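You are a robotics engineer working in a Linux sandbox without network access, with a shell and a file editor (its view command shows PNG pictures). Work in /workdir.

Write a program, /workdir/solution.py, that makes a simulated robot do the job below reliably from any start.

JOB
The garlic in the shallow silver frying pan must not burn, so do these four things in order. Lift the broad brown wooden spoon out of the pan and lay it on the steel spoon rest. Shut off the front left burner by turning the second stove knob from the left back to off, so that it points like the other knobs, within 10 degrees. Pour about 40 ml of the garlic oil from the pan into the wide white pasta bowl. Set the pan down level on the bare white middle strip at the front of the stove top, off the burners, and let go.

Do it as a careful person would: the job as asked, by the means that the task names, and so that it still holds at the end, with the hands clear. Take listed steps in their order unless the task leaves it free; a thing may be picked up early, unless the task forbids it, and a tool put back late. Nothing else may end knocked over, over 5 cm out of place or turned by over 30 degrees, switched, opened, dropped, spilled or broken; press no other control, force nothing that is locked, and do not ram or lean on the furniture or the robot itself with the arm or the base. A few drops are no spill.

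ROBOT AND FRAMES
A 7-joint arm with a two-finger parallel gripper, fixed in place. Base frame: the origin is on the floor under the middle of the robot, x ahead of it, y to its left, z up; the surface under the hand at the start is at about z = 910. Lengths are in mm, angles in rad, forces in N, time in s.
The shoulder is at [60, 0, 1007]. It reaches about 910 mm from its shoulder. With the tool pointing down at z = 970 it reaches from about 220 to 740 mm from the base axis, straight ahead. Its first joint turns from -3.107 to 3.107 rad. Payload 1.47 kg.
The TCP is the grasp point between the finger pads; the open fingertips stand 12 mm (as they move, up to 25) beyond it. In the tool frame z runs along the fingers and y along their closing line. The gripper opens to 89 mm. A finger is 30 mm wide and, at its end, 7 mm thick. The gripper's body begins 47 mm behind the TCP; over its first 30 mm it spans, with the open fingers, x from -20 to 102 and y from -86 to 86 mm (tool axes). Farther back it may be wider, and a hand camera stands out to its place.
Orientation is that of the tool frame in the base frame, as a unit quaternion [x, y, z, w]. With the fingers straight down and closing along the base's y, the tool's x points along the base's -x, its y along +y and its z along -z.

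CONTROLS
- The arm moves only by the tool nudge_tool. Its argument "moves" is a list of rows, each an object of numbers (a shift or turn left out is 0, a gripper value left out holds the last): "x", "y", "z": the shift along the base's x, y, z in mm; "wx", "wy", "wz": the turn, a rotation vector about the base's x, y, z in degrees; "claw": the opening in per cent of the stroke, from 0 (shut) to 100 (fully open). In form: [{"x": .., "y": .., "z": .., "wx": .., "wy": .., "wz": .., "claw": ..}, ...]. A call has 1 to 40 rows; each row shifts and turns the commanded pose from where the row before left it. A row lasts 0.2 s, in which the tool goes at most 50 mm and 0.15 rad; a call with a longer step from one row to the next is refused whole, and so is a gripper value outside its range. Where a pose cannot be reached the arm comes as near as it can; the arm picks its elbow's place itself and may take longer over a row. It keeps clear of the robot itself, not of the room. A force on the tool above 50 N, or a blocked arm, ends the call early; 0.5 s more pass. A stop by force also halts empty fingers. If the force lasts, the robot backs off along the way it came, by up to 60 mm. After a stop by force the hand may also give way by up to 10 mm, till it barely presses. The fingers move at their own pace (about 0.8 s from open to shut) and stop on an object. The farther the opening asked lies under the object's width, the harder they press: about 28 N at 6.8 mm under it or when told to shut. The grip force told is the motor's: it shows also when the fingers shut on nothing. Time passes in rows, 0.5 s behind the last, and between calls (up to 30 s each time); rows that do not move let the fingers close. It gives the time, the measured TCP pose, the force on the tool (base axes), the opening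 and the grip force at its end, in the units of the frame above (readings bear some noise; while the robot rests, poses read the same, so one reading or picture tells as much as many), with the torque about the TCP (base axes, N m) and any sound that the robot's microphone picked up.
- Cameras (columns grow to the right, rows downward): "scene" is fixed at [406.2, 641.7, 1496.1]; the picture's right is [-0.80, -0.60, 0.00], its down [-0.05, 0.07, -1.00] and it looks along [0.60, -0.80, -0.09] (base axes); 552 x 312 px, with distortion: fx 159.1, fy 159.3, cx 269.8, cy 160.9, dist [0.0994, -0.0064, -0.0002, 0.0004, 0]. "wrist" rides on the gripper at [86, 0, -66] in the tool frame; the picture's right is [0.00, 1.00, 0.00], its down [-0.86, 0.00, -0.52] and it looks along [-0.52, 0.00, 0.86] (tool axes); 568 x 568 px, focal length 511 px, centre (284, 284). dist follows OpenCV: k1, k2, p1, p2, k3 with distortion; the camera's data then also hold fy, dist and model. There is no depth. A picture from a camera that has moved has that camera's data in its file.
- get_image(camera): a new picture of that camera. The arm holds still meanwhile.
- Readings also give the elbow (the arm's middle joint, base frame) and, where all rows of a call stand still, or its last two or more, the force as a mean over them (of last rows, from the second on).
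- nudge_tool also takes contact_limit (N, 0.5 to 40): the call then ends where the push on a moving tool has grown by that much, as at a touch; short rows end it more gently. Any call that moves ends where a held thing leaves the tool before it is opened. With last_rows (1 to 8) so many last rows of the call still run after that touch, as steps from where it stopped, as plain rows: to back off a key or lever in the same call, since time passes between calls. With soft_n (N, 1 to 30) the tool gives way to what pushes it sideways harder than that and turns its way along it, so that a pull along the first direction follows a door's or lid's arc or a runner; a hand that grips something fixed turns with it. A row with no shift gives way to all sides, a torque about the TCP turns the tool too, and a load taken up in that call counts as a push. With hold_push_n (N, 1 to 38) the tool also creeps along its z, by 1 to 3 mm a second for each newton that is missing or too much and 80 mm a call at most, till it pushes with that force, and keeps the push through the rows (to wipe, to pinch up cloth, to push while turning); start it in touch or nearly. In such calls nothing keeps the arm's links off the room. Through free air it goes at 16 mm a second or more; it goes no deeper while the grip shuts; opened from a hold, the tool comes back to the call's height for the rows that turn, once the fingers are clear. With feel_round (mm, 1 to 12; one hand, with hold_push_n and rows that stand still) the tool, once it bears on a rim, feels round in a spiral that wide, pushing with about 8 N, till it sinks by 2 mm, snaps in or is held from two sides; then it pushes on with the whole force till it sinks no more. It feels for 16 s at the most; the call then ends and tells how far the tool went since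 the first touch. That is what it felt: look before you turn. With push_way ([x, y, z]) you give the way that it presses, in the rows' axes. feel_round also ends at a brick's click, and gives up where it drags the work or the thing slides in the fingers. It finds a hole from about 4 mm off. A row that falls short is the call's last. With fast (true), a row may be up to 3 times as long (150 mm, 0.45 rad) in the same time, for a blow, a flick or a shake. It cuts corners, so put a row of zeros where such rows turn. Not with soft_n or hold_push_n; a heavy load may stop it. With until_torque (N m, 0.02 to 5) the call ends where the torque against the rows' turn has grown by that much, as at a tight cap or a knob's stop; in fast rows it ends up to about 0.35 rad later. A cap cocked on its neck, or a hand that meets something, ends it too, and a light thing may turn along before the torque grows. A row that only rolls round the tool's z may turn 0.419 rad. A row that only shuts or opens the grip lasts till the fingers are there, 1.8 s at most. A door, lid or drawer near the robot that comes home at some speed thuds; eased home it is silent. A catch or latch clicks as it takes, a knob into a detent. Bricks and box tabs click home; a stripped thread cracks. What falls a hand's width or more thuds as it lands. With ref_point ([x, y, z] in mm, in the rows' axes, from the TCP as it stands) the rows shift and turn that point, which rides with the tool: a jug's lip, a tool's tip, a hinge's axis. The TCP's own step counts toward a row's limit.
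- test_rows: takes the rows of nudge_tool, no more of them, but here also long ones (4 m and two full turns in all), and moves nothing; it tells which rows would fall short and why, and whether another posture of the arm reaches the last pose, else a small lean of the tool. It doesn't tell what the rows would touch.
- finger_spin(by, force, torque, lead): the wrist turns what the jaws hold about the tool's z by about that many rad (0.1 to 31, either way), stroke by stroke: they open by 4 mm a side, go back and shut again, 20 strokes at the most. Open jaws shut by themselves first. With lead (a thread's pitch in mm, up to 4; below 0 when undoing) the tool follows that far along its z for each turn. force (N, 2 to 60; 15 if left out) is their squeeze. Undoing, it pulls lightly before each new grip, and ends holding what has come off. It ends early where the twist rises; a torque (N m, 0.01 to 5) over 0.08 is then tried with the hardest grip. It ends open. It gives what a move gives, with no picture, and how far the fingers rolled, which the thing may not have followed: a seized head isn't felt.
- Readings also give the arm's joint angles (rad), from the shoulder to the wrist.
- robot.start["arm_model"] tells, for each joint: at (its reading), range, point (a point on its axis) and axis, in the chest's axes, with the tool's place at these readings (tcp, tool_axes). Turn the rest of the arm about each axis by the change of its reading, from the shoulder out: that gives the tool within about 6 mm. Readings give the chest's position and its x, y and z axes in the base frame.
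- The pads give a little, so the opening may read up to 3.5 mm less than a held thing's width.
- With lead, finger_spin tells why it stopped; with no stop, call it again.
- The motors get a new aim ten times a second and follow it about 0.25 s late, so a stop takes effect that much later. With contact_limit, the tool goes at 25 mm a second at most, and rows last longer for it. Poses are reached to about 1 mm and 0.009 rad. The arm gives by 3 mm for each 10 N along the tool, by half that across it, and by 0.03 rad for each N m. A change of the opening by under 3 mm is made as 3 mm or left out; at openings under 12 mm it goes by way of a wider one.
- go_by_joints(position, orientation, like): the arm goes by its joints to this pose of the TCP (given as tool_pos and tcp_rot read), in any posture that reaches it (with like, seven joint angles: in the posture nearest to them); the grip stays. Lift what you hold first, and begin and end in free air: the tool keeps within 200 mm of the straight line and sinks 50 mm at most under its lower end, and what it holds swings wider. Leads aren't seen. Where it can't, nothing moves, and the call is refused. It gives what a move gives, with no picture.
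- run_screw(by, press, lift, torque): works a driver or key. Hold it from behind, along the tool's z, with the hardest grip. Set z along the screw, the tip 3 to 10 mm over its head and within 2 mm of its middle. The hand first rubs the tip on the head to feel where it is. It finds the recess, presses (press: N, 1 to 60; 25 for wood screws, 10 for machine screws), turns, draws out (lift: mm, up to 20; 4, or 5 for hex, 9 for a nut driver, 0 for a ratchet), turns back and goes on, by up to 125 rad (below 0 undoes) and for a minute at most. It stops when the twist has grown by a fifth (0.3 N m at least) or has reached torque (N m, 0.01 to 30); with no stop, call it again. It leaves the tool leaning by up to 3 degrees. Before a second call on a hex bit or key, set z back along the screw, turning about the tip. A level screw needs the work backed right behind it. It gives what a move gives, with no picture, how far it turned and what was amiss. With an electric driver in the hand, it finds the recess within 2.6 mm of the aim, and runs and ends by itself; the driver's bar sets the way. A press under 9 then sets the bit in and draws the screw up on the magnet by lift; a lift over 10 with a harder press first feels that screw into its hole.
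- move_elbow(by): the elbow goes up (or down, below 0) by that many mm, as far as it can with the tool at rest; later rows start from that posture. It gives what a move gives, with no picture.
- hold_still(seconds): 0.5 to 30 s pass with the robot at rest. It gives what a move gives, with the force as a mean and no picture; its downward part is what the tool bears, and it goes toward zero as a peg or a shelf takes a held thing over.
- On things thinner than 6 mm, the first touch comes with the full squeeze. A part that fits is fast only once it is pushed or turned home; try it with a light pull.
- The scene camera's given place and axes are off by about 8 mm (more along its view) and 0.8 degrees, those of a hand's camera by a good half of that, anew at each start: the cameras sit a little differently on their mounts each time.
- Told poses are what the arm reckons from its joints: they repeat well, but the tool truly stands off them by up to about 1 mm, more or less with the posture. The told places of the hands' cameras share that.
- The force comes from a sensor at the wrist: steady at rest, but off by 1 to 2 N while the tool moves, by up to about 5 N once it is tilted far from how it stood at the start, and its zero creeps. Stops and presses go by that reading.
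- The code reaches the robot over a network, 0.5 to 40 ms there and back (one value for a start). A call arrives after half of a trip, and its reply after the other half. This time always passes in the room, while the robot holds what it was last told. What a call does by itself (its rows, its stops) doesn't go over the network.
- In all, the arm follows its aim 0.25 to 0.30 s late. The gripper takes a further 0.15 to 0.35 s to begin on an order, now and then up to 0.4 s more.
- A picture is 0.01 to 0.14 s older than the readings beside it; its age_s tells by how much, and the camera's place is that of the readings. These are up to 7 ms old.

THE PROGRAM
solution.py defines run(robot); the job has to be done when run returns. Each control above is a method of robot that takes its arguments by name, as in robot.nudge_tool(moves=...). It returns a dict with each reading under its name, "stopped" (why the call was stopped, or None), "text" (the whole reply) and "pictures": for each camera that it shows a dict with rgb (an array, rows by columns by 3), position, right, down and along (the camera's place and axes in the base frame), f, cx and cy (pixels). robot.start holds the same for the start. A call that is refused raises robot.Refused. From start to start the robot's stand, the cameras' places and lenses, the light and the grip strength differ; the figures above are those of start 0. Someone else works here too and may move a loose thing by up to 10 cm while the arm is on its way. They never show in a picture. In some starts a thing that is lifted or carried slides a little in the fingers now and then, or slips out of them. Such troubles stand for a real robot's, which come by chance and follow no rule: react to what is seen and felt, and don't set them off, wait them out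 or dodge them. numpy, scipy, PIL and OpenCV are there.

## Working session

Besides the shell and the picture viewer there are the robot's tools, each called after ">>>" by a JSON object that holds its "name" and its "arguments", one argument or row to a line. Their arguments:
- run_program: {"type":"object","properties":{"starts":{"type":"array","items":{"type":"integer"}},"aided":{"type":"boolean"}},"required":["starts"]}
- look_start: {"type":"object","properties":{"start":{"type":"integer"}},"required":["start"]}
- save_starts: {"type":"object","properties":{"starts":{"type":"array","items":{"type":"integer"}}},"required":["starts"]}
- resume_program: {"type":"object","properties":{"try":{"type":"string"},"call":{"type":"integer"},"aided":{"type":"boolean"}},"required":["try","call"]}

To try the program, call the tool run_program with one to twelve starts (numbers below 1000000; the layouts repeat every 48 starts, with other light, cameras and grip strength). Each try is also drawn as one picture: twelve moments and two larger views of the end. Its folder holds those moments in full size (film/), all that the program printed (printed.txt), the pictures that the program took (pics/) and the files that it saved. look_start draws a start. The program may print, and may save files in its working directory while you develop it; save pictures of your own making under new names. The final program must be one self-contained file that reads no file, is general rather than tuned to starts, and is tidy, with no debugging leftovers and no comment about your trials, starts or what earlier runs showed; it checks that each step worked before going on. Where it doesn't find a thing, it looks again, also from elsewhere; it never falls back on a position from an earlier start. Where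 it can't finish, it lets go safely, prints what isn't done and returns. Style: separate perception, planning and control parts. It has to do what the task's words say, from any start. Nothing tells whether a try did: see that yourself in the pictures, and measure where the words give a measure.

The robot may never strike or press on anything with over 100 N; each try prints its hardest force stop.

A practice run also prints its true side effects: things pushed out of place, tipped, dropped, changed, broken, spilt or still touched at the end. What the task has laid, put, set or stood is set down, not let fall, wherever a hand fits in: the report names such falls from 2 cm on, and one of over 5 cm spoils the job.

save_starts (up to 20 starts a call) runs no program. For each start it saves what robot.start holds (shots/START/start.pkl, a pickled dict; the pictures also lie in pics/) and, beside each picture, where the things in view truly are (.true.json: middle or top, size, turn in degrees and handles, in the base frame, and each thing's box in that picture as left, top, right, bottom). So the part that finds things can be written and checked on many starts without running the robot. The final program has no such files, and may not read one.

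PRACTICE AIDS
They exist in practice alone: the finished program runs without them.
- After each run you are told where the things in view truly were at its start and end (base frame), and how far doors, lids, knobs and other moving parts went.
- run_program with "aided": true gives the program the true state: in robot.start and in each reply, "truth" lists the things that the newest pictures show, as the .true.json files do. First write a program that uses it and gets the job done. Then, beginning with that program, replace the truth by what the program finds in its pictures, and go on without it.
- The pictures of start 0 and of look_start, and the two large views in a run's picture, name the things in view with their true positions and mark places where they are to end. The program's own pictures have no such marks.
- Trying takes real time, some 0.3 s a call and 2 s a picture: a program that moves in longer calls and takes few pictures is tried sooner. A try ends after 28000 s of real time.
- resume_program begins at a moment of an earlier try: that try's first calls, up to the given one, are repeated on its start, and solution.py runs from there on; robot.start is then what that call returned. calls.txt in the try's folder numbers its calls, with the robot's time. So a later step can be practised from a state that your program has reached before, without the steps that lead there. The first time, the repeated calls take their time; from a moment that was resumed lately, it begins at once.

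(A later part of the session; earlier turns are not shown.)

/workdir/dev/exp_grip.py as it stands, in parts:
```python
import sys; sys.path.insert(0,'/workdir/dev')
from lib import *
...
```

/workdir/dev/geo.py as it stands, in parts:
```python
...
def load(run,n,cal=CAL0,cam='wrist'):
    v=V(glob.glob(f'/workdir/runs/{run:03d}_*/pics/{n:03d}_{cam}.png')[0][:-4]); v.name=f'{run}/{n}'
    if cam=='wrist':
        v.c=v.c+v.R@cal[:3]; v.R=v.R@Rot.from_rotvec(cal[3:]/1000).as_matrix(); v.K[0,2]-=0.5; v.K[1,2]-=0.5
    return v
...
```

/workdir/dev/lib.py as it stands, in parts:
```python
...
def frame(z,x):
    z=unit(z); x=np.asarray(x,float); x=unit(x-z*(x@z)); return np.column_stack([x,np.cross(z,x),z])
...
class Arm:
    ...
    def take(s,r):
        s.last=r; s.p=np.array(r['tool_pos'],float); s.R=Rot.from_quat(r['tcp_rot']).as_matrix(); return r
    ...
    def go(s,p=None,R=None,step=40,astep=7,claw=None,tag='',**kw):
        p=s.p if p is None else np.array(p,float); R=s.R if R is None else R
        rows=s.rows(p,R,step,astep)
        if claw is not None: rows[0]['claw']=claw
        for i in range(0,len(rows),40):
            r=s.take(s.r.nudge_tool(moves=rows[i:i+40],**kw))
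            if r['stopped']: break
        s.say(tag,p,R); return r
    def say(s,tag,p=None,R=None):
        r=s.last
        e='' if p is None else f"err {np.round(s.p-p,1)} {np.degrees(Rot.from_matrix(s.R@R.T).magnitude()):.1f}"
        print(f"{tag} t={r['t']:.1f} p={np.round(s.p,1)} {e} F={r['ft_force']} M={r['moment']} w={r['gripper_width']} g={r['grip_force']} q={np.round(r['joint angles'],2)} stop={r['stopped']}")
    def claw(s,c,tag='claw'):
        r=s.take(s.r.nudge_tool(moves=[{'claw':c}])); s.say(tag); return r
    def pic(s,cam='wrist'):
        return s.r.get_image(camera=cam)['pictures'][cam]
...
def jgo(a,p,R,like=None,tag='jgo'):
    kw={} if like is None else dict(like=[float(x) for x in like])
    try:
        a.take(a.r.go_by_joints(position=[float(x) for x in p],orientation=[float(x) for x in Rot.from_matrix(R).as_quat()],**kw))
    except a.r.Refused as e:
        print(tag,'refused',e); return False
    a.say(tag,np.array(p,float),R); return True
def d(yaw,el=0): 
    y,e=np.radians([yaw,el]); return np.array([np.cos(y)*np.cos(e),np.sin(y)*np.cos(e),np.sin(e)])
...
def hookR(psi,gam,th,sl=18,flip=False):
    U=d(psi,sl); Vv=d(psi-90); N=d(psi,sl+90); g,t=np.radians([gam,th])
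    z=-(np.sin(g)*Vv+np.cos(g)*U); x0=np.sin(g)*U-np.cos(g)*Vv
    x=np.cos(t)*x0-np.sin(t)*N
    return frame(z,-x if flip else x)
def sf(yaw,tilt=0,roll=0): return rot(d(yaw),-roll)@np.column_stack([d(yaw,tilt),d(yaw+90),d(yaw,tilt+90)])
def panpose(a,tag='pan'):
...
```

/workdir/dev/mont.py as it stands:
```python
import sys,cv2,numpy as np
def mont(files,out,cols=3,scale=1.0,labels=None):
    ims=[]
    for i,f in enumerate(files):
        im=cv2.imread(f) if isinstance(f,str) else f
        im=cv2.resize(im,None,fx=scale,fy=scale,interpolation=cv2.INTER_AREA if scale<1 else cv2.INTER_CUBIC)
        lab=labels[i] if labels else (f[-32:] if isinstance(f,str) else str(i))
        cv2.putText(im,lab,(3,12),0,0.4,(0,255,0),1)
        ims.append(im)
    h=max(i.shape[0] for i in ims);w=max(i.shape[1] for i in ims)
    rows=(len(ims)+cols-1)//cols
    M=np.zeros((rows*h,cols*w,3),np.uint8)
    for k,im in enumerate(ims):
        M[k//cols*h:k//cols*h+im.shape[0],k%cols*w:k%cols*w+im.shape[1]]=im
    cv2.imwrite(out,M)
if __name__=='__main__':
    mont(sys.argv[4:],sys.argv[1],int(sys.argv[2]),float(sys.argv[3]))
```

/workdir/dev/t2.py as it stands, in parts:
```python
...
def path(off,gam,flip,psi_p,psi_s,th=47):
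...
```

View /workdir/pics/m.png

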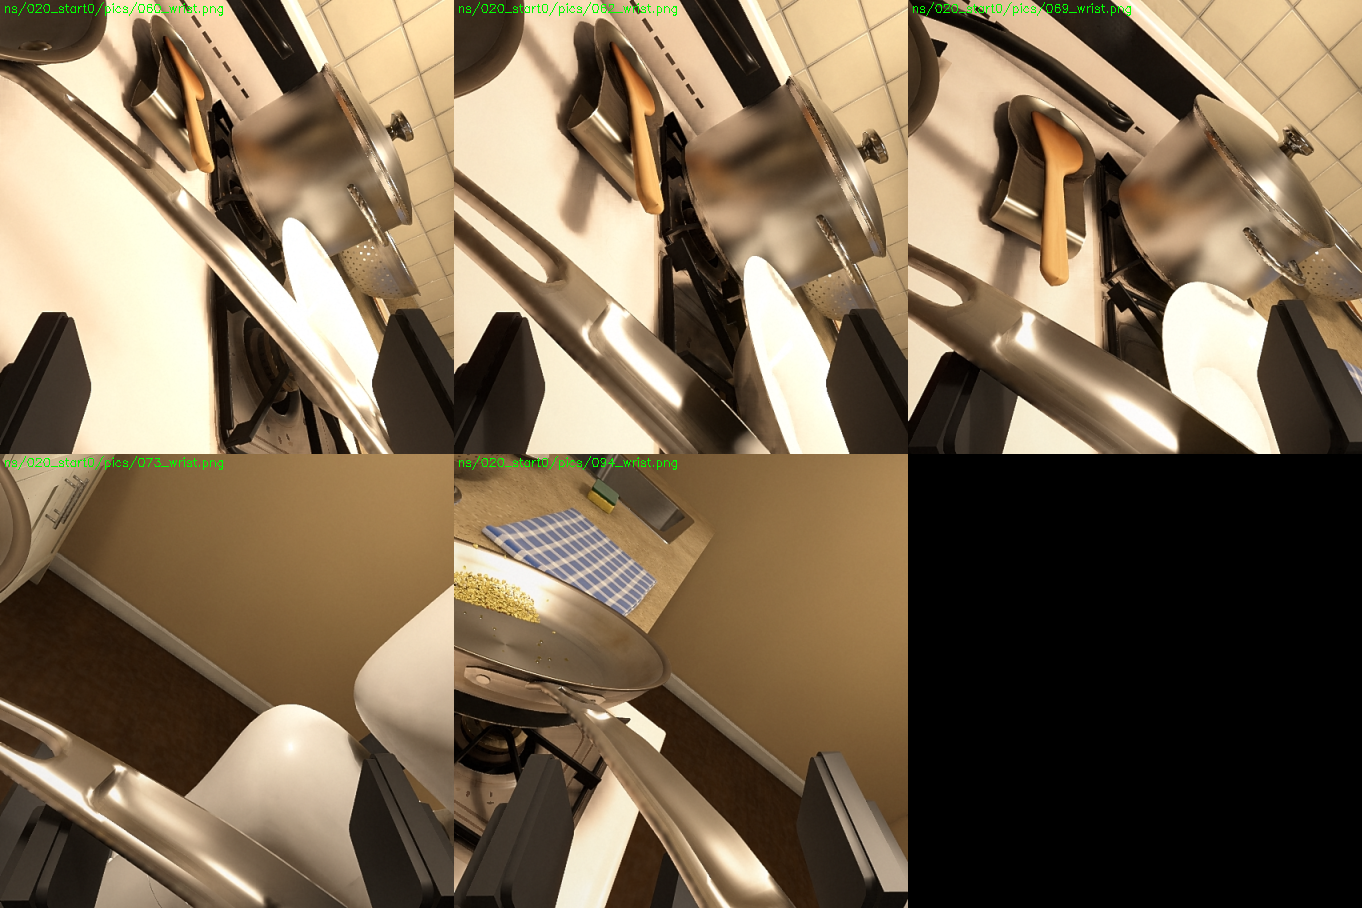

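```bash
cd /workdir; grep -h "w=2[0-9]\.[0-9] g=[12][0-9]" runs/00[789]*/printed.txt | cut -c1-170 | head -3; grep -h "w=9.6" runs/010*/printed.txt | cut -c1-170 | head -2; python3 - <<'EOF'
import pickle,numpy as np,glob
np.set_printoptions(precision=3,suppress=True,linewidth=200)
L=pickle.load(open(glob.glob('runs/017_start0/**/w.pkl',recursive=True)[0],'rb'))
# lever by regression on noise
A=[];B=[];A2=[]
for t,p,R,v in L:
    if v[:,6:].std(0).max()>0.02: continue
    F=(v[:,0:3]-v[:,0:3].mean(0))@R; Fm=(v[:,3:6]-v[:,3:6].mean(0))@R; M=(v[:,6:]-v[:,6:].mean(0))@R
    A.append(F);A2.append(Fm);B.append(M)
A,A2,B=map(np.vstack,(A,A2,B))
for X in (A,A2):
    c=np.linalg.lstsq(X,B,rcond=None)[0]; print(c,(B-X@c).std(0),B.std(0))
for t,p,R,v in L:
    m=v[2:].mean(0); Ms=m[6:]+np.cross(R[:,2]*0.15,m[0:3]); print(round(t),p.round(0),m[3:6],Ms, (v[:,6:]+np.cross(R[:,2]*0.15,v[:,:3])).std(0))
EOF
sed -n 44,75p runs/020_start0/calls.txt | tr '\n' ';'
```

```text
claw t=41.6 p=[ 267.9 -382.  1047.2]  F=[1.3, -0.7, 0.6] M=[0.1, 0.2, -0.01] w=22.0 g=27.8 q=[-1.03 -0.47 -0.14  2.43  0.32  0.76 -0.78] stop=None
lift t=42.8 p=[ 268.  -381.6 1077.5] err [0.1 0.4 0.3] 0.0 F=[1.0, -0.9, 0.2] M=[0.14, 0.2, -0.01] w=22.0 g=27.6 q=[-1.03 -0.48 -0.14  2.35  0.3   0.85 -0.74] stop=None
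lift t=43.9 p=[ 269.  -381.7 1127.7] err [ 1.  -0.1  0.2] 0.3 F=[1.1, -0.9, 0.3] M=[0.19, 0.24, 0.01] w=22.0 g=28.1 q=[-1.03 -0.48 -0.14  2.21  0.26  0.98 -0.69] stop=Non
claw t=40.9 p=[ 484.6 -275.9  838.1]  F=[2.4, 0.8, 3.7] M=[0.21, 0.0, -0.24] w=9.6 g=27.6 q=[-2.12 -1.33  1.98  2.24 -0.77  0.6   0.92] stop=None
turn t=46.3 p=[ 485.  -275.9  837.9] err [ 0.4  0.  -0.2] 4.9 F=[2.9, 0.9, 2.0] M=[0.25, 0.2, -0.31] w=9.6 g=27.9 q=[-1.99 -1.62  1.92  2.29 -0.21  0.45  2.1 ] stop=stopp
[[ 0.001 -0.115 -0.009]
 [ 0.121  0.016 -0.015]
 [ 0.001 -0.006  0.002]] [0.006 0.007 0.007] [0.01  0.012 0.008]
[[-0.098 -0.064 -0.079]
 [ 0.02   0.     0.067]
 [ 0.03   0.022  0.052]] [0.01  0.012 0.007] [0.01  0.012 0.008]
88 [ 166. -146. 1052.] [-0.017  3.167 -8.772] [ 1.774 -1.978 -0.013] [0.007 0.009 0.006]
96 [ 162. -157. 1109.] [-0.272  3.023 -9.227] [ 1.67  -1.96  -0.017] [0.007 0.006 0.007]
102 [ 162. -157. 1109.] [-0.303  3.033 -9.228] [ 1.675 -1.968 -0.011] [0.005 0.007 0.005]
111 [ 159. -166. 1120.] [-0.499  2.89  -9.18 ] [ 1.611 -1.926 -0.015] [0.008 0.008 0.004]
118 [ 163. -158. 1108.] [-0.483  2.958 -9.137] [ 1.677 -1.958 -0.008] [0.006 0.01  0.005]
128 [ 158. -169. 1131.] [-0.302  2.875 -9.084] [ 1.57  -1.917 -0.017] [0.004 0.006 0.006]
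135 [ 162. -157. 1108.] [-0.303  3.102 -8.832] [ 1.682 -1.954 -0.004] [0.005 0.008 0.007]
145 [ 156. -174. 1142.] [-0.239  3.096 -9.059] [ 1.544 -1.905 -0.009] [0.012 0.007 0.012]
153 [ 163. -157. 1108.] [-0.273  3.128 -8.928] [ 1.68  -1.955 -0.01 ] [0.003 0.005 0.007]
163 [ 154. -179. 1150.] [-0.29   3.064 -8.974] [ 1.502 -1.892 -0.016] [0.013 0.006 0.009]
171 [ 163. -158. 1108.] [-0.45   3.05  -8.675] [ 1.691 -1.953 -0.006] [0.006 0.003 0.004]
182 [ 152. -183. 1163.] [-0.466  3.058 -8.961] [ 1.479 -1.868 -0.014] [0.01  0.007 0.013]
191 [ 162. -157. 1108.] [-0.338  3.182 -8.728] [ 1.698 -1.967 -0.015] [0.007 0.01  0.005]
204 [ 151. -188. 1172.] [-0.533  2.866 -8.81 ] [ 1.546 -1.685 -0.017] [0.048 0.049 0.012]
213 [ 161. -158. 1107.] [-0.335  3.043 -8.875] [ 1.874 -1.827 -0.011] [0.01  0.007 0.007]
221 [ 166. -145. 1053.] [-0.215  3.345 -8.382] [ 1.994 -1.894 -0.014] [0.008 0.006 0.004]
227 [ 166. -145. 1053.] [-0.213  3.347 -8.42 ] [ 1.99  -1.892 -0.016] [0.007 0.008 0.004]
44 58.5 s nudge_tool;45 63.1 s go_by_joints;46 64.3 s nudge_tool;47 64.3 s get_image;48 67.3 s nudge_tool;49 67.3 s get_image;50 68.9 s nudge_tool;51 71.4 s nudge_tool;52 74.6 s nudge_tool;53 77.1 s hold_still;54 77.1 s get_image;55 83.2 s nudge_tool;56 87.8 s nudge_tool;57 87.8 s get_image;58 91.4 s nudge_tool;59 92.9 s hold_still;60 95.3 s nudge_tool;61 96.8 s hold_still;62 99.0 s nudge_tool;63 100.6 s hold_still;64 102.7 s nudge_tool;65 104.2 s hold_still;66 106.9 s nudge_tool;67 108.4 s hold_still;68 110.2 s nudge_tool;69 111.7 s hold_still;70 118.7 s nudge_tool;71 127.0 s nudge_tool;72 127.1 s get_image;
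```

```bash
cd /workdir; cat > solution.py <<'EOF'
import sys; sys.path.insert(0,'/workdir/dev')
from lib import *
def run(robot):
    a=Arm(robot); a.say('s')
    S=sf(70,0); o=np.array([109,-331,1000.])
    oT=a.R.T@(o-a.p); ST=a.R.T@S
    def cen(c,S,**k):
        R=S@ST.T; return a.go(np.array(c)-R@oT,R,**k)
    def put(lip,yaw,tilt,**k):
        S=sf(yaw,tilt); return cen(np.array(lip)-S@[-135,0,46],S,**k)
    log=[]
    def weigh(n=8):
        v=[]
        for i in range(n):
            r=a.take(robot.nudge_tool(moves=[{'x':0}])); v.append(r['ft_force']+r['mean force']+r['moment'])
        v=np.array(v); log.append((r['t'],a.p,a.R,v)); m=v[2:].mean(0); print('W t=',r['t'],m[3:6].round(2),(m[6:]+np.cross(a.R[:,2]*0.15,m[:3])).round(3),r['gripper_width'],r['grip_force'])
        pickle.dump(log,open('w.pkl','wb'))
    L=np.array([61.5,-469,0])+10*d(70)
    def look():
        put(L+[0,0,1050],70,0,step=8,astep=2)
        cen([310,-450,1015],sf(115),step=12,astep=3); weigh(); a.pic(); panpose(a)
        put(L+[0,0,1050],70,0,step=12,astep=3)
    look()
    for b in (21,23,25,27,29,31):
        put(L+[0,0,1020],70,12,step=8,astep=2); weigh()
        put(L+[0,0,1010],70,b,step=5,astep=1); weigh(10); panpose(a)
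        put(L+[0,0,1020],70,12,step=8,astep=2); weigh()
        look()
EOF
```

```text
(no output)
```

>>> {"name": "resume_program", "arguments": {
  "try": "020_start0",
  "call": 57,
  "aided": true
}}

```text
start 0: the program ran to its end; ended at 369 s after 258 calls; force stops 0; side effects: frying pan is still touched; picture: runs/021_start0/film.png
truly, at the start (base frame, mm): wooden spoon middle [369.0, -452.0, 985.0], turned 147.0 degrees; spoon rest middle [252.0, -711.0, 930.0], turned -91.0 degrees; front left burner knob middle [485.0, -303.0, 838.0], turned to 90.0 degrees (shut 0.0, open 165.0); frying pan middle [408.0, -429.0, 978.0], turned 152.0 degrees; pasta bowl middle [62.0, -469.0, 956.0], turned 180.0 degrees; stove middle strip top [281.0, -435.0, 914.0], turned 180.0 degrees; burner grate middle [62.0, -472.0, 922.0], turned 180.0 degrees; stock pot lid middle [62.0, -699.0, 1094.0], turned -90.0 degrees; stock pot middle [62.0, -699.0, 1003.0], turned -90.0 degrees; burner grate middle [62.0, -696.0, 922.0], turned 0.0 degrees; oven knob middle [283.0, -303.0, 838.0], turned to 0.0 degrees (shut 0.0, open 265.0); burner grate middle [500.0, -472.0, 922.0], turned -180.0 degrees
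truly, at the end (base frame, mm): wooden spoon middle [248.0, -663.0, 943.0], turned 89.0 degrees; spoon rest middle [252.0, -711.0, 930.0], turned -91.0 degrees; front left burner knob middle [485.0, -303.0, 838.0], turned to -0.0 degrees (shut 0.0, open 165.0); frying pan middle [146.0, -238.0, 1050.0], turned 70.0 degrees; oven knob middle [283.0, -303.0, 838.0], turned to 0.0 degrees (shut 0.0, open 265.0); burner grate middle [62.0, -472.0, 922.0], turned 180.0 degrees
truly, parts that move: front left burner knob turns from 0 (shut) to 165 (open) degrees: 90 at the start, -0 to 90 on the way, -0 at the end; oven knob turns from 0 (shut) to 265 (open) degrees: 0 at the start, 0 to 0 on the way, 0 at the end; back left burner knob turns from 0 (shut) to 165 (open) degrees: 0 at the start, 0 to 0 on the way, 0 at the end; front right burner knob turns from 0 (shut) to 165 (open) degrees: 0 at the start, 0 to 0 on the way, 0 at the end
top=None
W t= 297.8 [-0.34  3.12 -8.67] [ 1.462 -1.97  -0.015] 68.4 15.5
  pan o=[ 113. -330. 1036.] yaw=70.0 pitch=28.5 tilt=28 tcp in pan=[231.6   8.7  67.8]
 t=301.2 p=[ 177.3 -125.2 1117.5] err [-0.3 -0.6 -0.5] 0.6 F=[-0.2, 3.0, -8.0] M=[1.67, -0.84, 0.53] w=68.4 g=14.8 q=[-0.35 -0.09  0.07  2.12 -0.44  2.5   1.84] stop=None
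W t= 307.2 [-0.39  3.12 -8.47] [ 1.83  -2.112 -0.012] 68.4 15.1
 t=309.1 p=[ 182.5 -113.2 1072.2] err [ 0.6 -0.5 -0.2] 0.4 F=[-0.2, 3.4, -8.2] M=[1.98, -0.94, 0.49] w=68.4 g=15.3 q=[-0.34  0.01  0.1   2.2  -0.37  2.42  2.14] stop=None
 t=313.0 p=[ 204.7 -243.3 1083.2] err [ 0.2  1.1 -0.2] 1.1 F=[0.8, 2.5, -8.4] M=[1.86, 0.75, 0.13] w=68.4 g=14.6 q=[-0.25 -0.28  0.12  2.54 -1.07  2.02  1.67] stop=None
W t= 319.0 [ 0.91  2.25 -8.4 ] [ 2.879 -0.154 -0.011] 68.4 15.0
  pan o=[ 311. -450. 1015.] yaw=115.0 pitch=-0.3 tilt=1 tcp in pan=[231.8   8.5  67.8]
 t=323.0 p=[ 181.3 -112.8 1072.8] err [-0.6 -0.1  0.4] 1.1 F=[0.0, 3.3, -8.9] M=[1.99, -0.9, 0.49] w=68.4 g=14.4 q=[-0.34 -0.    0.09  2.2  -0.37  2.41  2.14] stop=None
 t=324.9 p=[ 177.1 -125.6 1117.9] err [-0.5 -1.  -0.1] 1.0 F=[-0.3, 3.7, -8.7] M=[1.82, -0.84, 0.53] w=68.4 g=14.6 q=[-0.35 -0.08  0.06  2.12 -0.44  2.5   1.86] stop=None
W t= 330.9 [-0.28  3.54 -8.55] [ 1.838 -2.123 -0.015] 68.4 14.9
 t=336.1 p=[ 161.2 -173.6 1216.7] err [ 1.1 -0.9 -1. ] 0.4 F=[-0.2, 3.2, -8.8] M=[1.41, -0.67, 0.46] w=68.4 g=14.7 q=[-0.36 -0.14 -0.04  1.87 -0.71  2.65  1.21] stop=None
W t= 343.6 [-0.28  3.15 -8.68] [ 1.404 -1.935 -0.017] 68.4 14.8
  pan o=[ 114. -330. 1039.] yaw=70.0 pitch=31.1 tilt=30 tcp in pan=[231.9   9.5  67.8]
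 t=347.0 p=[ 178.3 -124.4 1117.3] err [ 0.7  0.2 -0.7] 0.8 F=[-0.2, 3.4, -8.4] M=[1.8, -0.9, 0.52] w=68.4 g=14.7 q=[-0.35 -0.08  0.06  2.12 -0.43  2.5   1.84] stop=None
W t= 353.0 [-0.36  3.33 -8.39] [ 1.839 -2.108 -0.012] 68.4 14.5
 t=354.9 p=[ 182.2 -112.5 1071.7] err [ 0.3  0.2 -0.7] 0.5 F=[-0.1, 3.5, -8.1] M=[1.95, -0.94, 0.51] w=68.4 g=14.5 q=[-0.34  0.01  0.09  2.2  -0.37  2.41  2.14] stop=None
 t=358.9 p=[ 204.5 -244.  1083.9] err [0.  0.4 0.5] 1.1 F=[0.9, 2.3, -7.6] M=[1.97, 0.7, 0.12] w=68.4 g=14.0 q=[-0.24 -0.28  0.11  2.54 -1.07  2.02  1.67] stop=None
W t= 364.9 [ 0.87  2.3  -8.3 ] [ 2.889 -0.145 -0.012] 68.4 14.6
  pan o=[ 311. -451. 1018.] yaw=115.0 pitch=-0.7 tilt=1 tcp in pan=[232.3   8.9  68.2]
 t=369.2 p=[ 182.8 -112.6 1073.4] err [0.9 0.1 1. ] 0.8 F=[-0.5, 3.4, -7.8] M=[1.91, -0.97, 0.47] w=68.4 g=14.3 q=[-0.33  0.    0.09  2.2  -0.37  2.41  2.15] stop=None
```

```bash
cd /workdir; grep -v "^ t=" runs/021_start0/printed.txt | cut -c1-200;  python3 dev/mont.py pics/m.png 4 0.7 $(ls runs/021_start0/pics/*wrist.png | tail -7)
```

```text
s t=87.8 p=[ 179.8 -111.  1068.4]  F=[-0.4, 3.6, -8.4] M=[1.92, -0.91, 0.46] w=69.2 g=14.5 q=[-0.3   0.01  0.05  2.22 -0.36  2.4   2.15] stop=None
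W t= 99.8 [ 0.81  2.1  -8.83] [ 2.893 -0.127 -0.011] 69.2 16.6
  pan o=[ 311. -451. 1015.] yaw=115.0 pitch=0.1 tilt=2 tcp in pan=[231.9   9.4  67.7]
W t= 112.1 [-0.31  3.27 -8.96] [ 1.827 -2.111 -0.008] 69.2 16.9
W t= 122.3 [-0.42  3.11 -9.12] [ 1.646 -2.038 -0.011] 68.8 16.7
  pan o=[ 114. -327. 1017.] yaw=70.0 pitch=21.0 tilt=21 tcp in pan=[231.6   8.7  67.8]
W t= 130.3 [-0.33  3.18 -8.87] [ 1.827 -2.098 -0.009] 69.2 16.7
W t= 142.2 [ 0.88  2.35 -8.73] [ 2.883 -0.149 -0.012] 68.8 16.2
  pan o=[ 311. -451. 1018.] yaw=115.0 pitch=-0.7 tilt=1 tcp in pan=[231.8   8.5  68.1]
W t= 154.4 [-0.26  3.38 -8.6 ] [ 1.84  -2.112 -0.01 ] 68.8 16.1
W t= 165.1 [-0.26  3.3  -8.78] [ 1.6   -2.028 -0.016] 68.8 16.1
  pan o=[ 113. -327. 1022.] yaw=70.0 pitch=22.7 tilt=22 tcp in pan=[231.3   8.1  67.6]
W t= 173.2 [-0.25  3.47 -8.69] [ 1.833 -2.099 -0.009] 68.8 16.4
W t= 185.3 [ 0.85  2.31 -8.59] [ 2.89  -0.123 -0.018] 68.8 15.6
  pan o=[ 311. -452. 1015.] yaw=115.0 pitch=0.1 tilt=2 tcp in pan=[231.8   9.   67.6]
W t= 197.4 [-0.42  3.36 -8.81] [ 1.848 -2.107 -0.02 ] 68.8 15.6
W t= 208.6 [-0.46  3.22 -8.65] [ 1.566 -2.002 -0.015] 68.8 15.3
  pan o=[ 113. -328. 1026.] yaw=70.0 pitch=25.0 tilt=24 tcp in pan=[231.6   8.8  67.3]
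W t= 217.3 [-0.3   3.24 -8.47] [ 1.836 -2.105 -0.01 ] 68.8 15.7
W t= 229.3 [ 0.74  2.35 -8.45] [ 2.876 -0.143 -0.014] 68.8 15.5
  pan o=[ 311. -450. 1018.] yaw=115.0 pitch=-0.6 tilt=1 tcp in pan=[231.7   8.1  67.5]
W t= 241.2 [-0.16  3.39 -8.7 ] [ 1.85  -2.108 -0.016] 68.8 16.0
W t= 252.9 [-0.33  3.25 -8.87] [ 1.51  -1.97  -0.014] 68.8 15.8
  pan o=[ 113. -328. 1030.] yaw=70.0 pitch=27.4 tilt=27 tcp in pan=[231.8   9.   67.7]
W t= 261.6 [-0.16  3.19 -8.62] [ 1.832 -2.12  -0.014] 68.8 15.3
W t= 273.7 [ 1.07  2.07 -8.55] [ 2.872 -0.121 -0.018] 68.8 15.8
  pan o=[ 311. -450. 1018.] yaw=115.0 pitch=-0.7 tilt=1 tcp in pan=[231.6   9.3  68.2]
W t= 285.7 [-0.09  3.4  -8.68] [ 1.839 -2.115 -0.017] 68.4 15.6
W t= 297.8 [-0.34  3.12 -8.67] [ 1.462 -1.97  -0.015] 68.4 15.5
  pan o=[ 113. -330. 1036.] yaw=70.0 pitch=28.5 tilt=28 tcp in pan=[231.6   8.7  67.8]
W t= 307.2 [-0.39  3.12 -8.47] [ 1.83  -2.112 -0.012] 68.4 15.1
W t= 319.0 [ 0.91  2.25 -8.4 ] [ 2.879 -0.154 -0.011] 68.4 15.0
  pan o=[ 311. -450. 1015.] yaw=115.0 pitch=-0.3 tilt=1 tcp in pan=[231.8   8.5  67.8]
W t= 330.9 [-0.28  3.54 -8.55] [ 1.838 -2.123 -0.015] 68.4 14.9
W t= 343.6 [-0.28  3.15 -8.68] [ 1.404 -1.935 -0.017] 68.4 14.8
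  pan o=[ 114. -330. 1039.] yaw=70.0 pitch=31.1 tilt=30 tcp in pan=[231.9   9.5  67.8]
W t= 353.0 [-0.36  3.33 -8.39] [ 1.839 -2.108 -0.012] 68.4 14.5
W t= 364.9 [ 0.87  2.3  -8.3 ] [ 2.889 -0.145 -0.012] 68.4 14.6
  pan o=[ 311. -451. 1018.] yaw=115.0 pitch=-0.7 tilt=1 tcp in pan=[232.3   8.9  68.2]
```

View /workdir/pics/m.png

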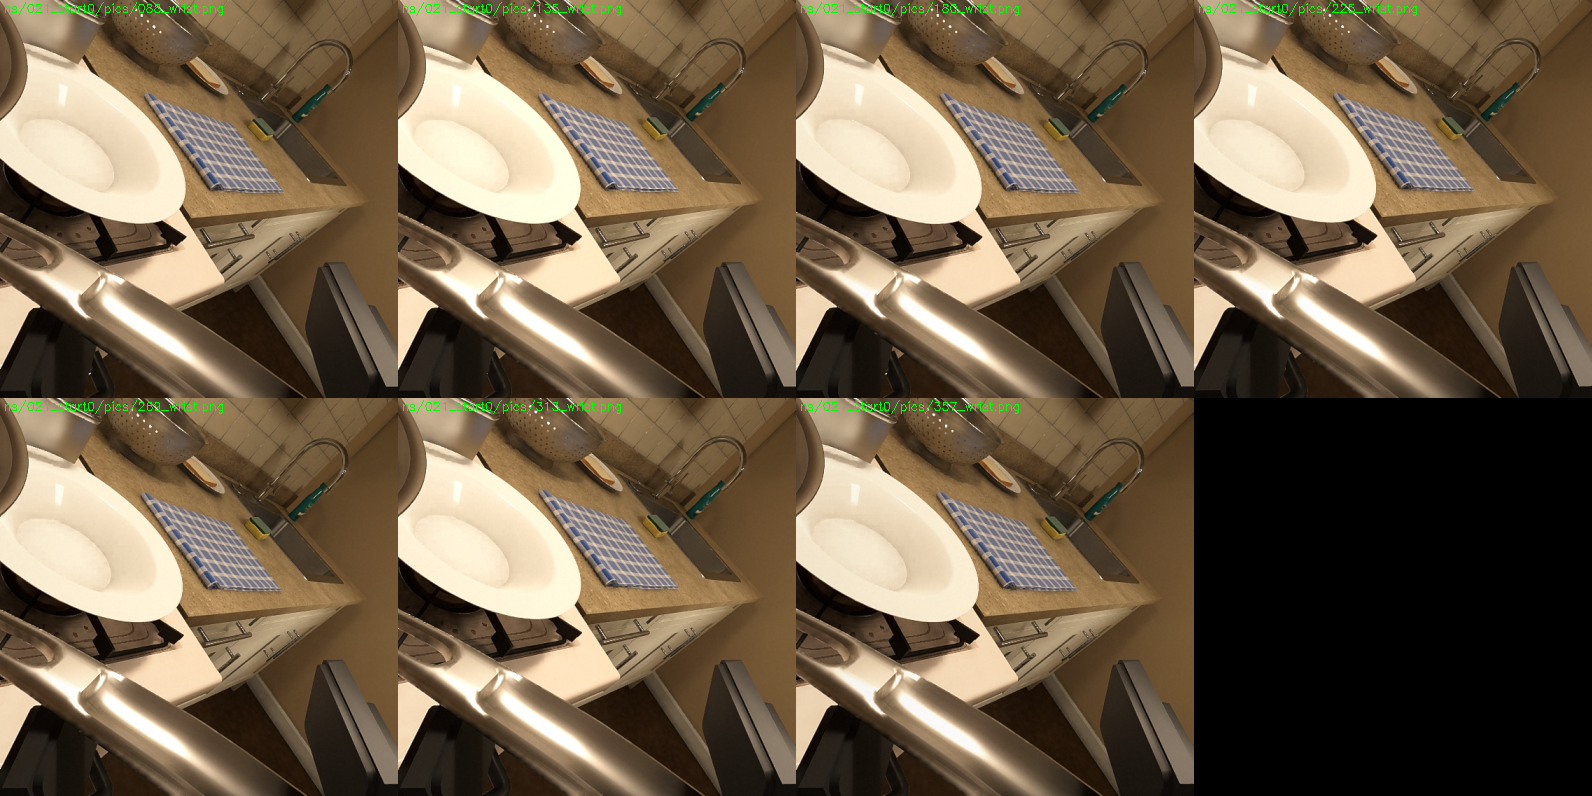

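```bash
cd /workdir; cat > solution.py <<'EOF'
import sys; sys.path.insert(0,'/workdir/dev')
from lib import *
HU=[140,160,180,200,220,240,260,280,300,333]; HH=[43,51,57.5,63,69,73,76,79,81,82]
def run(robot):
    a=Arm(robot); a.say=lambda *k:None
    o=np.array([497,-477,934.]); S=sf(152); h=lambda u: np.interp(u,HU,HH)
    R=hookR(152,78,30,sl=14,flip=True); w=60
    a.go(o+S@[230,0,70]-R[:,2]*60,R,claw=w/0.89)
    a.go(o+S@[230,0,70]+R[:,2]*2,R,step=10)
    ys=R[:,1]*np.sign(R[2,1])
    for side,us in ((1,range(295,185,-5)),(-1,range(160,275,5))):
        e=side*(ys*a.last['gripper_width']/2-R[:,0]*15)
        for u in us:
            P=o+S@[u,0,h(u)+side*11]
            a.go(P-e+R[:,2]*2,R,step=10)
            F0=np.array(a.last['ft_force'])
            r=a.take(robot.nudge_tool(moves=[{'z':-side*0.4}]*36,contact_limit=1.5))
            E=S.T@(a.p+side*(a.R[:,1]*np.sign(R[2,1])*r['gripper_width']/2-a.R[:,0]*15)-o)
            print(side,u,E.round(1),round(E[2]-h(E[0]),1),(S.T@(np.array(r['ft_force'])-F0)).round(1),r['gripper_width'],bool(r['stopped']))
            a.go(a.p+[0,0,side*5])
    panpose(a)
EOF
```

```text
(no output)
```

>>> {"name": "resume_program", "arguments": {
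  "try": "020_start0",
  "call": 45,
  "aided": true
}}

```text
start 0: the program ran to its end; ended at 300 s after 137 calls; force stops 0; side effects: none; picture: runs/022_start0/film.png
truly, at the start (base frame, mm): wooden spoon middle [369.0, -452.0, 985.0], turned 147.0 degrees; spoon rest middle [252.0, -711.0, 930.0], turned -91.0 degrees; front left burner knob middle [485.0, -303.0, 838.0], turned to 90.0 degrees (shut 0.0, open 165.0); frying pan middle [408.0, -429.0, 978.0], turned 152.0 degrees; pasta bowl middle [62.0, -469.0, 956.0], turned 180.0 degrees; stove middle strip top [281.0, -435.0, 914.0], turned 180.0 degrees; burner grate middle [62.0, -472.0, 922.0], turned 180.0 degrees; stock pot lid middle [62.0, -699.0, 1094.0], turned -90.0 degrees; stock pot middle [62.0, -699.0, 1003.0], turned -90.0 degrees; burner grate middle [62.0, -696.0, 922.0], turned 0.0 degrees; oven knob middle [283.0, -303.0, 838.0], turned to 0.0 degrees (shut 0.0, open 265.0); burner grate middle [500.0, -472.0, 922.0], turned -180.0 degrees
truly, at the end (base frame, mm): wooden spoon middle [248.0, -663.0, 943.0], turned 89.0 degrees; spoon rest middle [252.0, -711.0, 930.0], turned -91.0 degrees; front left burner knob middle [485.0, -303.0, 838.0], turned to -0.0 degrees (shut 0.0, open 165.0); frying pan middle [408.0, -429.0, 978.0], turned 152.0 degrees; pasta bowl middle [62.0, -469.0, 956.0], turned 180.0 degrees; oven knob middle [283.0, -303.0, 838.0], turned to 0.0 degrees (shut 0.0, open 265.0); burner grate middle [62.0, -472.0, 922.0], turned 180.0 degrees; burner grate middle [500.0, -473.0, 922.0], turned -180.0 degrees; stock pot middle [62.0, -699.0, 1003.0], turned -90.0 degrees; stock pot lid middle [62.0, -699.0, 1094.0], turned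 -90.0 degrees; back left burner knob middle [585.0, -303.0, 838.0], turned to 0.0 degrees (shut 0.0, open 165.0); burner grate middle [62.0, -696.0, 922.0], turned 0.0 degrees; saucepan middle [425.0, -684.0, 993.0], turned 155.0 degrees
truly, parts that move: front left burner knob turns from 0 (shut) to 165 (open) degrees: 90 at the start, -0 to 90 on the way, -0 at the end; oven knob turns from 0 (shut) to 265 (open) degrees: 0 at the start, 0 to 0 on the way, 0 at the end; back left burner knob turns from 0 (shut) to 165 (open) degrees: 0 at the start, 0 to 0 on the way, 0 at the end
.8  82. ] 3.2 [-0.  -0.1  0.5] 60.4 True
1 275 [274.5   1.6  81.6] 3.4 [0.  0.4 0.5] 60.4 True
1 270 [269.7   2.3  80.9] 3.4 [-0.1  0.   0.8] 60.4 True
1 265 [264.2   1.3  79.7] 3.1 [ 0.  -0.1  0.6] 60.4 True
1 260 [259.8   2.5  78.9] 3.0 [-0.2 -0.1  0.7] 60.4 True
1 255 [254.4   0.8  78.1] 3.0 [-0.2 -0.1  0.5] 60.4 True
1 250 [249.7   2.6  76.8] 2.4 [-0.3  0.2  0.5] 60.4 True
1 245 [244.    1.7  76.8] 3.2 [-0.1  0.3  0.7] 60.4 True
1 240 [239.7   2.   77.1] 4.2 [ 0.1 -0.   0.2] 60.4 True
1 235 [234.8   1.7  77.3] 5.3 [-0.2 -0.1  0.6] 60.4 True
1 230 [229.9   2.5  77.3] 6.3 [0.3 0.1 0.4] 60.4 True
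1 225 [224.8   1.2  77.4] 7.4 [ 0.2 -0.1  0.2] 60.4 True
1 220 [219.8   2.5  77.4] 8.4 [0.3 0.3 0.4] 60.4 True
1 215 [214.7   1.7  76.5] 9.1 [0.4 0.1 0.6] 60.4 True
1 210 [209.9   2.1  77. ] 11.1 [0.  0.1 0.6] 60.4 True
1 205 [204.5   2.   76.6] 12.3 [-2.1  0.6 -4.4] 60.4 True
1 200 [199.7   2.   76.6] 13.7 [-1.8  0.3 -5. ] 60.4 True
1 195 [194.8   2.5  76. ] 14.4 [-4.9  1.  -7.8] 60.0 True
1 190 [190.2   2.8  75.8] 15.5 [-3.8 -0.5 -7.8] 60.0 True
-1 160 [160.1   1.6  46.7] -4.3 [ 0.3  0.1 -1.2] 60.4 True
-1 165 [164.4   1.7  48. ] -4.4 [ 0.3 -0.2 -0.4] 60.4 True
-1 170 [169.5   2.   50. ] -4.1 [ 0.4 -0.  -0.6] 60.4 True
-1 175 [174.8   2.3  51.8] -4.0 [ 0.5 -0.3 -0.6] 60.4 True
-1 180 [179.4   1.8  53.2] -4.1 [ 0.4  0.  -0.7] 60.4 True
-1 185 [184.7   2.   55.1] -3.7 [ 0.4 -0.3 -0.8] 60.4 True
-1 190 [189.7   1.7  56.1] -4.1 [-0.  -0.4 -0.8] 60.4 True
-1 195 [194.5   1.6  56.8] -4.6 [ 0.  -0.2 -0.7] 60.4 True
-1 200 [200.1   2.   57.8] -5.2 [-0.1 -0.7 -0.5] 60.4 True
-1 205 [204.9   1.8  58.8] -5.7 [ 0.5  0.1 -0.7] 60.4 True
-1 210 [209.    1.7  59.6] -6.1 [-0.1 -0.3 -0.9] 60.4 True
-1 215 [215.7   1.6  60.7] -7.0 [ 0.5 -0.1 -0.6] 60.4 True
-1 220 [219.8   2.2  61.4] -7.5 [ 0.3  0.1 -0.5] 60.4 True
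-1 225 [224.6   2.4  62.1] -7.8 [ 0.3 -0.1 -1. ] 60.4 True
-1 230 [229.5   1.5  63.1] -7.8 [ 0.1 -0.3 -0.8] 60.4 True
-1 235 [234.8   1.6  64. ] -8.0 [ 0.2 -0.2 -0.6] 60.4 True
-1 240 [239.6   2.5  65.1] -7.8 [ 0.4 -0.1 -0.9] 60.4 True
-1 245 [244.9   1.9  66. ] -7.7 [ 0.6 -0.  -0.7] 60.4 True
-1 250 [250.3   2.   66.8] -7.7 [ 0.5 -0.2 -0.7] 60.4 True
-1 255 [254.2   1.4  67.7] -7.4 [ 0.2 -0.2 -0.7] 60.4 True
-1 260 [260.1   2.2  68.3] -7.7 [ 0.2 -0.2 -0.5] 60.4 True
-1 265 [264.9   2.6  69.3] -7.5 [ 0.3 -0.2 -0.9] 60.4 True
-1 270 [269.2   2.5  70.4] -7.0 [ 0.   0.  -0.6] 60.4 True
  pan o=[ 497. -476.  933.] yaw=152.0 pitch=0.5 tilt=0 tcp in pan=[292.1   8.7  88. ]
```

```bash
cd /workdir; cut -c1-200 runs/022_start0/printed.txt | head -20
```

```text
1 295 [294.6   1.6  83.8] 3.4 [-0.1 -0.2  1. ] 60.4 True
1 290 [289.    2.2  83.3] 3.4 [-0.1  0.2  0.8] 60.4 True
1 285 [284.9   1.3  82.7] 3.2 [0.2 0.1 0.8] 60.4 True
1 280 [279.    1.8  82. ] 3.2 [-0.  -0.1  0.5] 60.4 True
1 275 [274.5   1.6  81.6] 3.4 [0.  0.4 0.5] 60.4 True
1 270 [269.7   2.3  80.9] 3.4 [-0.1  0.   0.8] 60.4 True
1 265 [264.2   1.3  79.7] 3.1 [ 0.  -0.1  0.6] 60.4 True
1 260 [259.8   2.5  78.9] 3.0 [-0.2 -0.1  0.7] 60.4 True
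1 255 [254.4   0.8  78.1] 3.0 [-0.2 -0.1  0.5] 60.4 True
1 250 [249.7   2.6  76.8] 2.4 [-0.3  0.2  0.5] 60.4 True
1 245 [244.    1.7  76.8] 3.2 [-0.1  0.3  0.7] 60.4 True
1 240 [239.7   2.   77.1] 4.2 [ 0.1 -0.   0.2] 60.4 True
1 235 [234.8   1.7  77.3] 5.3 [-0.2 -0.1  0.6] 60.4 True
1 230 [229.9   2.5  77.3] 6.3 [0.3 0.1 0.4] 60.4 True
1 225 [224.8   1.2  77.4] 7.4 [ 0.2 -0.1  0.2] 60.4 True
1 220 [219.8   2.5  77.4] 8.4 [0.3 0.3 0.4] 60.4 True
1 215 [214.7   1.7  76.5] 9.1 [0.4 0.1 0.6] 60.4 True
1 210 [209.9   2.1  77. ] 11.1 [0.  0.1 0.6] 60.4 True
1 205 [204.5   2.   76.6] 12.3 [-2.1  0.6 -4.4] 60.4 True
1 200 [199.7   2.   76.6] 13.7 [-1.8  0.3 -5. ] 60.4 True
```

```bash
cd /workdir; cut -c1-210 runs/011_start0/printed.txt; echo; cut -c1-210 runs/012_start0/printed.txt; ls runs/011_start0 runs/012_start0
```

```text
claw t=51.3 p=[ 484.9 -150.2  949.4]  F=[1.8, 0.2, 1.1] M=[0.14, 0.07, -0.27] w=31.2 g=0.1 q=[-1.62 -1.16  1.63  2.37 -0.22  0.75  1.77] stop=None
 t=52.8 p=[ 416.  -263.9 1039.5] err [ 0.4 -0.1  0.5] 0.4 F=[1.3, 1.5, 1.4] M=[0.13, -0.06, -0.08] w=31.2 g=0.0 q=[-1.96 -1.17  1.51  2.18 -0.26  1.06  1.69] stop=None
 t=55.6 p=[ 391.7 -307.4  988.9] err [-0.4  0.6 -0.1] 0.4 F=[1.3, 1.8, 1.8] M=[0.22, -0.13, -0.06] w=31.2 g=0.0 q=[-2.05 -1.68  1.6   2.28  0.15  0.87  2.75] stop=None
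 t=56.6 p=[ 366.6 -356.4  988.7] err [ 0.3  0.1 -0.3] 0.3 F=[1.5, 1.6, 1.4] M=[0.19, -0.09, -0.1] w=31.2 g=0.1 q=[-2.16 -1.67  1.61  2.33  0.15  0.72  2.76] stop=None
in t=59.3 p=[ 346.6 -393.8  988.8] err [ 0.1 -0.2 -0.2] 0.3 F=[1.5, 1.6, 1.5] M=[0.19, -0.1, -0.09] w=31.2 g=0.1 q=[-2.26 -1.67  1.61  2.36  0.17  0.6   2.75] stop=None
claw t=60.7 p=[ 346.2 -394.1  988.4]  F=[-0.1, 3.8, 1.9] M=[0.42, 0.14, -0.05] w=6.0 g=27.7 q=[-2.25 -1.67  1.61  2.37  0.16  0.58  2.74] stop=None
{'name': 'frying pan', 'centre': [408.0, -429.0, 978.0], 'size': [468.0, 265.0, 88.0], 'yaw': 152.0, 'tilt': 0, 'foot_top_z': [934.0, 1022.0], 'handles': [[277.0, -359.0, 1008.0]]}
ref t=62.2 p=[ 346.2 -394.1  988.4]  F=[-0.2, 3.6, 2.0] M=[0.42, 0.16, -0.05] w=6.0 g=27.6 q=[-2.25 -1.67  1.61  2.37  0.16  0.58  2.74] stop=None
lift t=63.4 p=[ 347.  -394.2  992.8] err [ 0.8 -0.1 -1.6] 0.7 F=[2.2, 1.2, -5.7] M=[0.52, 0.5, -0.11] w=6.0 g=28.1 q=[-2.26 -1.66  1.6   2.36  0.16  0.58  2.72] stop=None
{'name': 'frying pan', 'centre': [409.0, -429.0, 981.0], 'size': [468.0, 265.0, 88.0], 'yaw': 152.0, 'tilt': 1, 'foot_top_z': [933.0, 1030.0], 'handles': [[278.0, -359.0, 1014.0]]}
lift t=64.8 p=[ 346.6 -394.  1000.8] err [-0.4  0.2  2. ] 0.4 F=[2.3, 1.6, -5.8] M=[0.64, 0.67, -0.13] w=7.2 g=27.9 q=[-2.25 -1.66  1.58  2.37  0.15  0.58  2.71] stop=None
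{'name': 'frying pan', 'centre': [408.0, -429.0, 987.0], 'size': [468.0, 265.0, 88.0], 'yaw': 152.0, 'tilt': 3, 'foot_top_z': [931.0, 1043.0], 'handles': [[278.0, -359.0, 1024.0]]}
lift t=65.9 p=[ 346.5 -394.1 1006.5] err [-0.1 -0.1 -0.3] 0.9 F=[2.0, 1.7, -6.3] M=[0.62, 0.66, 0.01] w=8.4 g=27.5 q=[-2.26 -1.66  1.57  2.36  0.16  0.59  2.71] stop=None
{'name': 'frying pan', 'centre': [407.0, -429.0, 991.0], 'size': [468.0, 265.0, 88.0], 'yaw': 152.0, 'tilt': 4, 'foot_top_z': [929.0, 1053.0], 'handles': [[279.0, -360.0, 1031.0]]}
lift t=67.1 p=[ 347.7 -394.3 1012. ] err [ 1.2 -0.2 -0.5] 0.1 F=[2.3, 1.4, -6.4] M=[0.65, 0.67, -0.04] w=9.2 g=28.0 q=[-2.26 -1.66  1.56  2.36  0.15  0.59  2.7 ] stop=None
{'name': 'frying pan', 'centre': [408.0, -429.0, 995.0], 'size': [468.0, 265.0, 88.0], 'yaw': 152.0, 'tilt': 5, 'foot_top_z': [928.0, 1062.0], 'handles': [[280.0, -360.0, 1038.0]]}
ref t=70.7 p=[ 347.6 -394.3 1012.1]  F=[2.0, 1.5, -6.4] M=[0.64, 0.68, -0.02] w=9.2 g=27.8 q=[-2.26 -1.66  1.56  2.36  0.15  0.59  2.7 ] stop=None

 t=52.3 p=[ 399.9 -249.3 1119.3] err [-0.1  0.7 -0.7] 0.4 F=[1.1, -0.7, 0.6] M=[0.13, 0.15, -0.09] w=31.2 g=0.1 q=[-1.03 -0.67  0.46  2.4  -0.16  0.8   0.72] stop=None
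claw t=53.4 p=[ 399.8 -249.6 1120.4]  F=[1.2, -0.6, 0.6] M=[0.12, 0.16, -0.09] w=40.4 g=0.0 q=[-1.03 -0.67  0.46  2.39 -0.16  0.8   0.72] stop=None
 t=55.4 p=[ 339.2 -392.9 1061.6] err [ 0.6 -0.1  0. ] 0.3 F=[1.8, -0.9, 1.0] M=[0.14, 0.29, -0.02] w=40.4 g=0.1 q=[-0.52 -0.4  -0.48  2.35  0.19  0.62 -0.65] stop=None
down t=59.1 p=[ 339.3 -392.8  999.9] err [ 0.7 -0.  -1.7] 0.3 F=[1.6, -0.8, 0.8] M=[0.12, 0.26, 0.0] w=40.4 g=0.1 q=[-0.45 -0.34 -0.56  2.46  0.29  0.45 -0.76] stop=None
pitch t=62.3 p=[ 336.9 -392.5  999.2] err [ 2.9 -2.2  1.4] 18.0 F=[2.8, -1.9, 2.8] M=[0.22, 0.48, 0.05] w=40.4 g=0.1 q=[-0.23 -0.46 -0.76  2.6   0.5   0.19 -1.02] stop=stopped in row 13: the force on the tool c
pitch 42.9862490163164
claw t=63.4 p=[ 337.1 -391.4  999.5]  F=[2.7, -0.9, 3.4] M=[0.26, 0.52, 0.01] w=19.6 g=27.9 q=[-0.22 -0.47 -0.76  2.6   0.51  0.18 -1.03] stop=None
{'name': 'frying pan', 'centre': [407.0, -429.0, 978.0], 'size': [468.0, 265.0, 88.0], 'yaw': 152.0, 'tilt': 1, 'foot_top_z': [932.0, 1024.0], 'handles': [[276.0, -359.0, 1006.0]]}
ref t=65.0 p=[ 337.1 -391.4  999.5]  F=[2.8, -1.1, 3.6] M=[0.28, 0.54, 0.05] w=19.6 g=27.8 q=[-0.22 -0.47 -0.77  2.6   0.51  0.18 -1.03] stop=None
lift t=66.3 p=[ 336.6 -391.8 1003.4] err [-0.5 -0.4 -4.1] 1.2 F=[1.2, -0.4, -5.2] M=[0.51, 1.1, 0.01] w=19.6 g=27.9 q=[-0.27 -0.46 -0.72  2.59  0.48  0.22 -1.  ] stop=None
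{'name': 'frying pan', 'centre': [406.0, -429.0, 980.0], 'size': [468.0, 265.0, 88.0], 'yaw': 152.0, 'tilt': 1, 'foot_top_z': [933.0, 1027.0], 'handles': [[275.0, -359.0, 1012.0]]}
lift t=67.7 p=[ 337.5 -392.2 1012.5] err [ 0.9 -0.4  1.1] 0.2 F=[2.8, -1.2, -6.3] M=[0.49, 1.06, 0.0] w=19.6 g=27.6 q=[-0.3  -0.46 -0.69  2.58  0.46  0.24 -0.97] stop=None
{'name': 'frying pan', 'centre': [407.0, -429.0, 985.0], 'size': [468.0, 265.0, 88.0], 'yaw': 152.0, 'tilt': 2, 'foot_top_z': [932.0, 1037.0], 'handles': [[276.0, -359.0, 1020.0]]}
lift t=69.1 p=[ 337.  -392.  1020.2] err [-0.5  0.2 -0.3] 0.1 F=[2.3, -0.6, -6.0] M=[0.48, 1.0, 0.06] w=19.2 g=27.7 q=[-0.33 -0.47 -0.66  2.56  0.44  0.27 -0.95] stop=None
{'name': 'frying pan', 'centre': [405.0, -428.0, 989.0], 'size': [468.0, 265.0, 88.0], 'yaw': 152.0, 'tilt': 3, 'foot_top_z': [931.0, 1046.0], 'handles': [[276.0, -359.0, 1027.0]]}
lift t=70.5 p=[ 337.3 -392.  1028.7] err [0.3 0.  0.5] 0.4 F=[2.6, -1.4, -5.8] M=[0.38, 0.82, 0.04] w=18.8 g=27.5 q=[-0.35 -0.48 -0.64  2.56  0.43  0.28 -0.93] stop=None
{'name': 'frying pan', 'centre': [404.0, -427.0, 993.0], 'size': [468.0, 265.0, 88.0], 'yaw': 152.0, 'tilt': 5, 'foot_top_z': [930.0, 1055.0], 'handles': [[275.0, -359.0, 1034.0]]}
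ref t=74.0 p=[ 337.5 -391.6 1028.8]  F=[2.6, -0.8, -5.3] M=[0.33, 0.86, -0.05] w=18.8 g=28.1 q=[-0.35 -0.48 -0.64  2.56  0.43  0.28 -0.93] stop=None
runs/011_start0:
calls.txt
film
film.png
pics
printed.txt
solution.py

runs/012_start0:
calls.txt
film
film.png
pics
printed.txt
solution.py
```

```bash
cd /workdir; cat > solution.py <<'EOF'
import sys; sys.path.insert(0,'/workdir/dev')
from lib import *
def run(robot):
    a=Arm(robot); a.say=lambda *k:None
    o=np.array([497,-477,934.]); S=sf(152); h=lambda u: np.interp(u,[140,187,300],[40,55.5,75.5])+10
    # tool from above, closing along the handle, leaning so that one edge of the shut fingertips touches
    R=frame(-d(152,80),d(62))
    if (a.R[:,0]@R[:,0])<0: R=frame(-d(152,80),-d(62))
    a.go(a.p+[0,0,40],claw=0)
    jgo(a,o+S@[230,0,140],R,like=[-0.9,-0.3,0,1.7,0,1.3,0])
    print(a.last['joint angles'])
    for u in list(range(250,210,-10))+list(range(210,150,-3)):
        e=R[:,2]*24.5+d(152,-10)*7
        P=o+S@[u,0,h(u)+5]
        a.go(P-e,R,step=10)
        F0=np.array(a.last['ft_force'])
        r=a.take(robot.nudge_tool(moves=[{'z':-0.4}]*36,contact_limit=1.5))
        E=S.T@(a.p+e-o)
        print(u,E.round(1),round(E[2]-h(E[0])+10,1),(S.T@(np.array(r['ft_force'])-F0)).round(1),r['gripper_width'],bool(r['stopped']))
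        a.go(a.p+[0,0,6])
    # widths
    R=frame(-d(152,100),d(152))
    a.go(a.p+[0,0,60],claw=40)
    jgo(a,o+S@[230,0,140],R,like=[-0.9,-0.3,0,1.7,0,1.3,0])
    for u in (290,260,230,205,185,175,170,165,160):
        a.go(o+S@[u,0,h(u)+12],R,step=10); a.claw(0); print('w',u,a.last['gripper_width']); a.claw(40)
    panpose(a)
EOF
```

```text
(no output)
```

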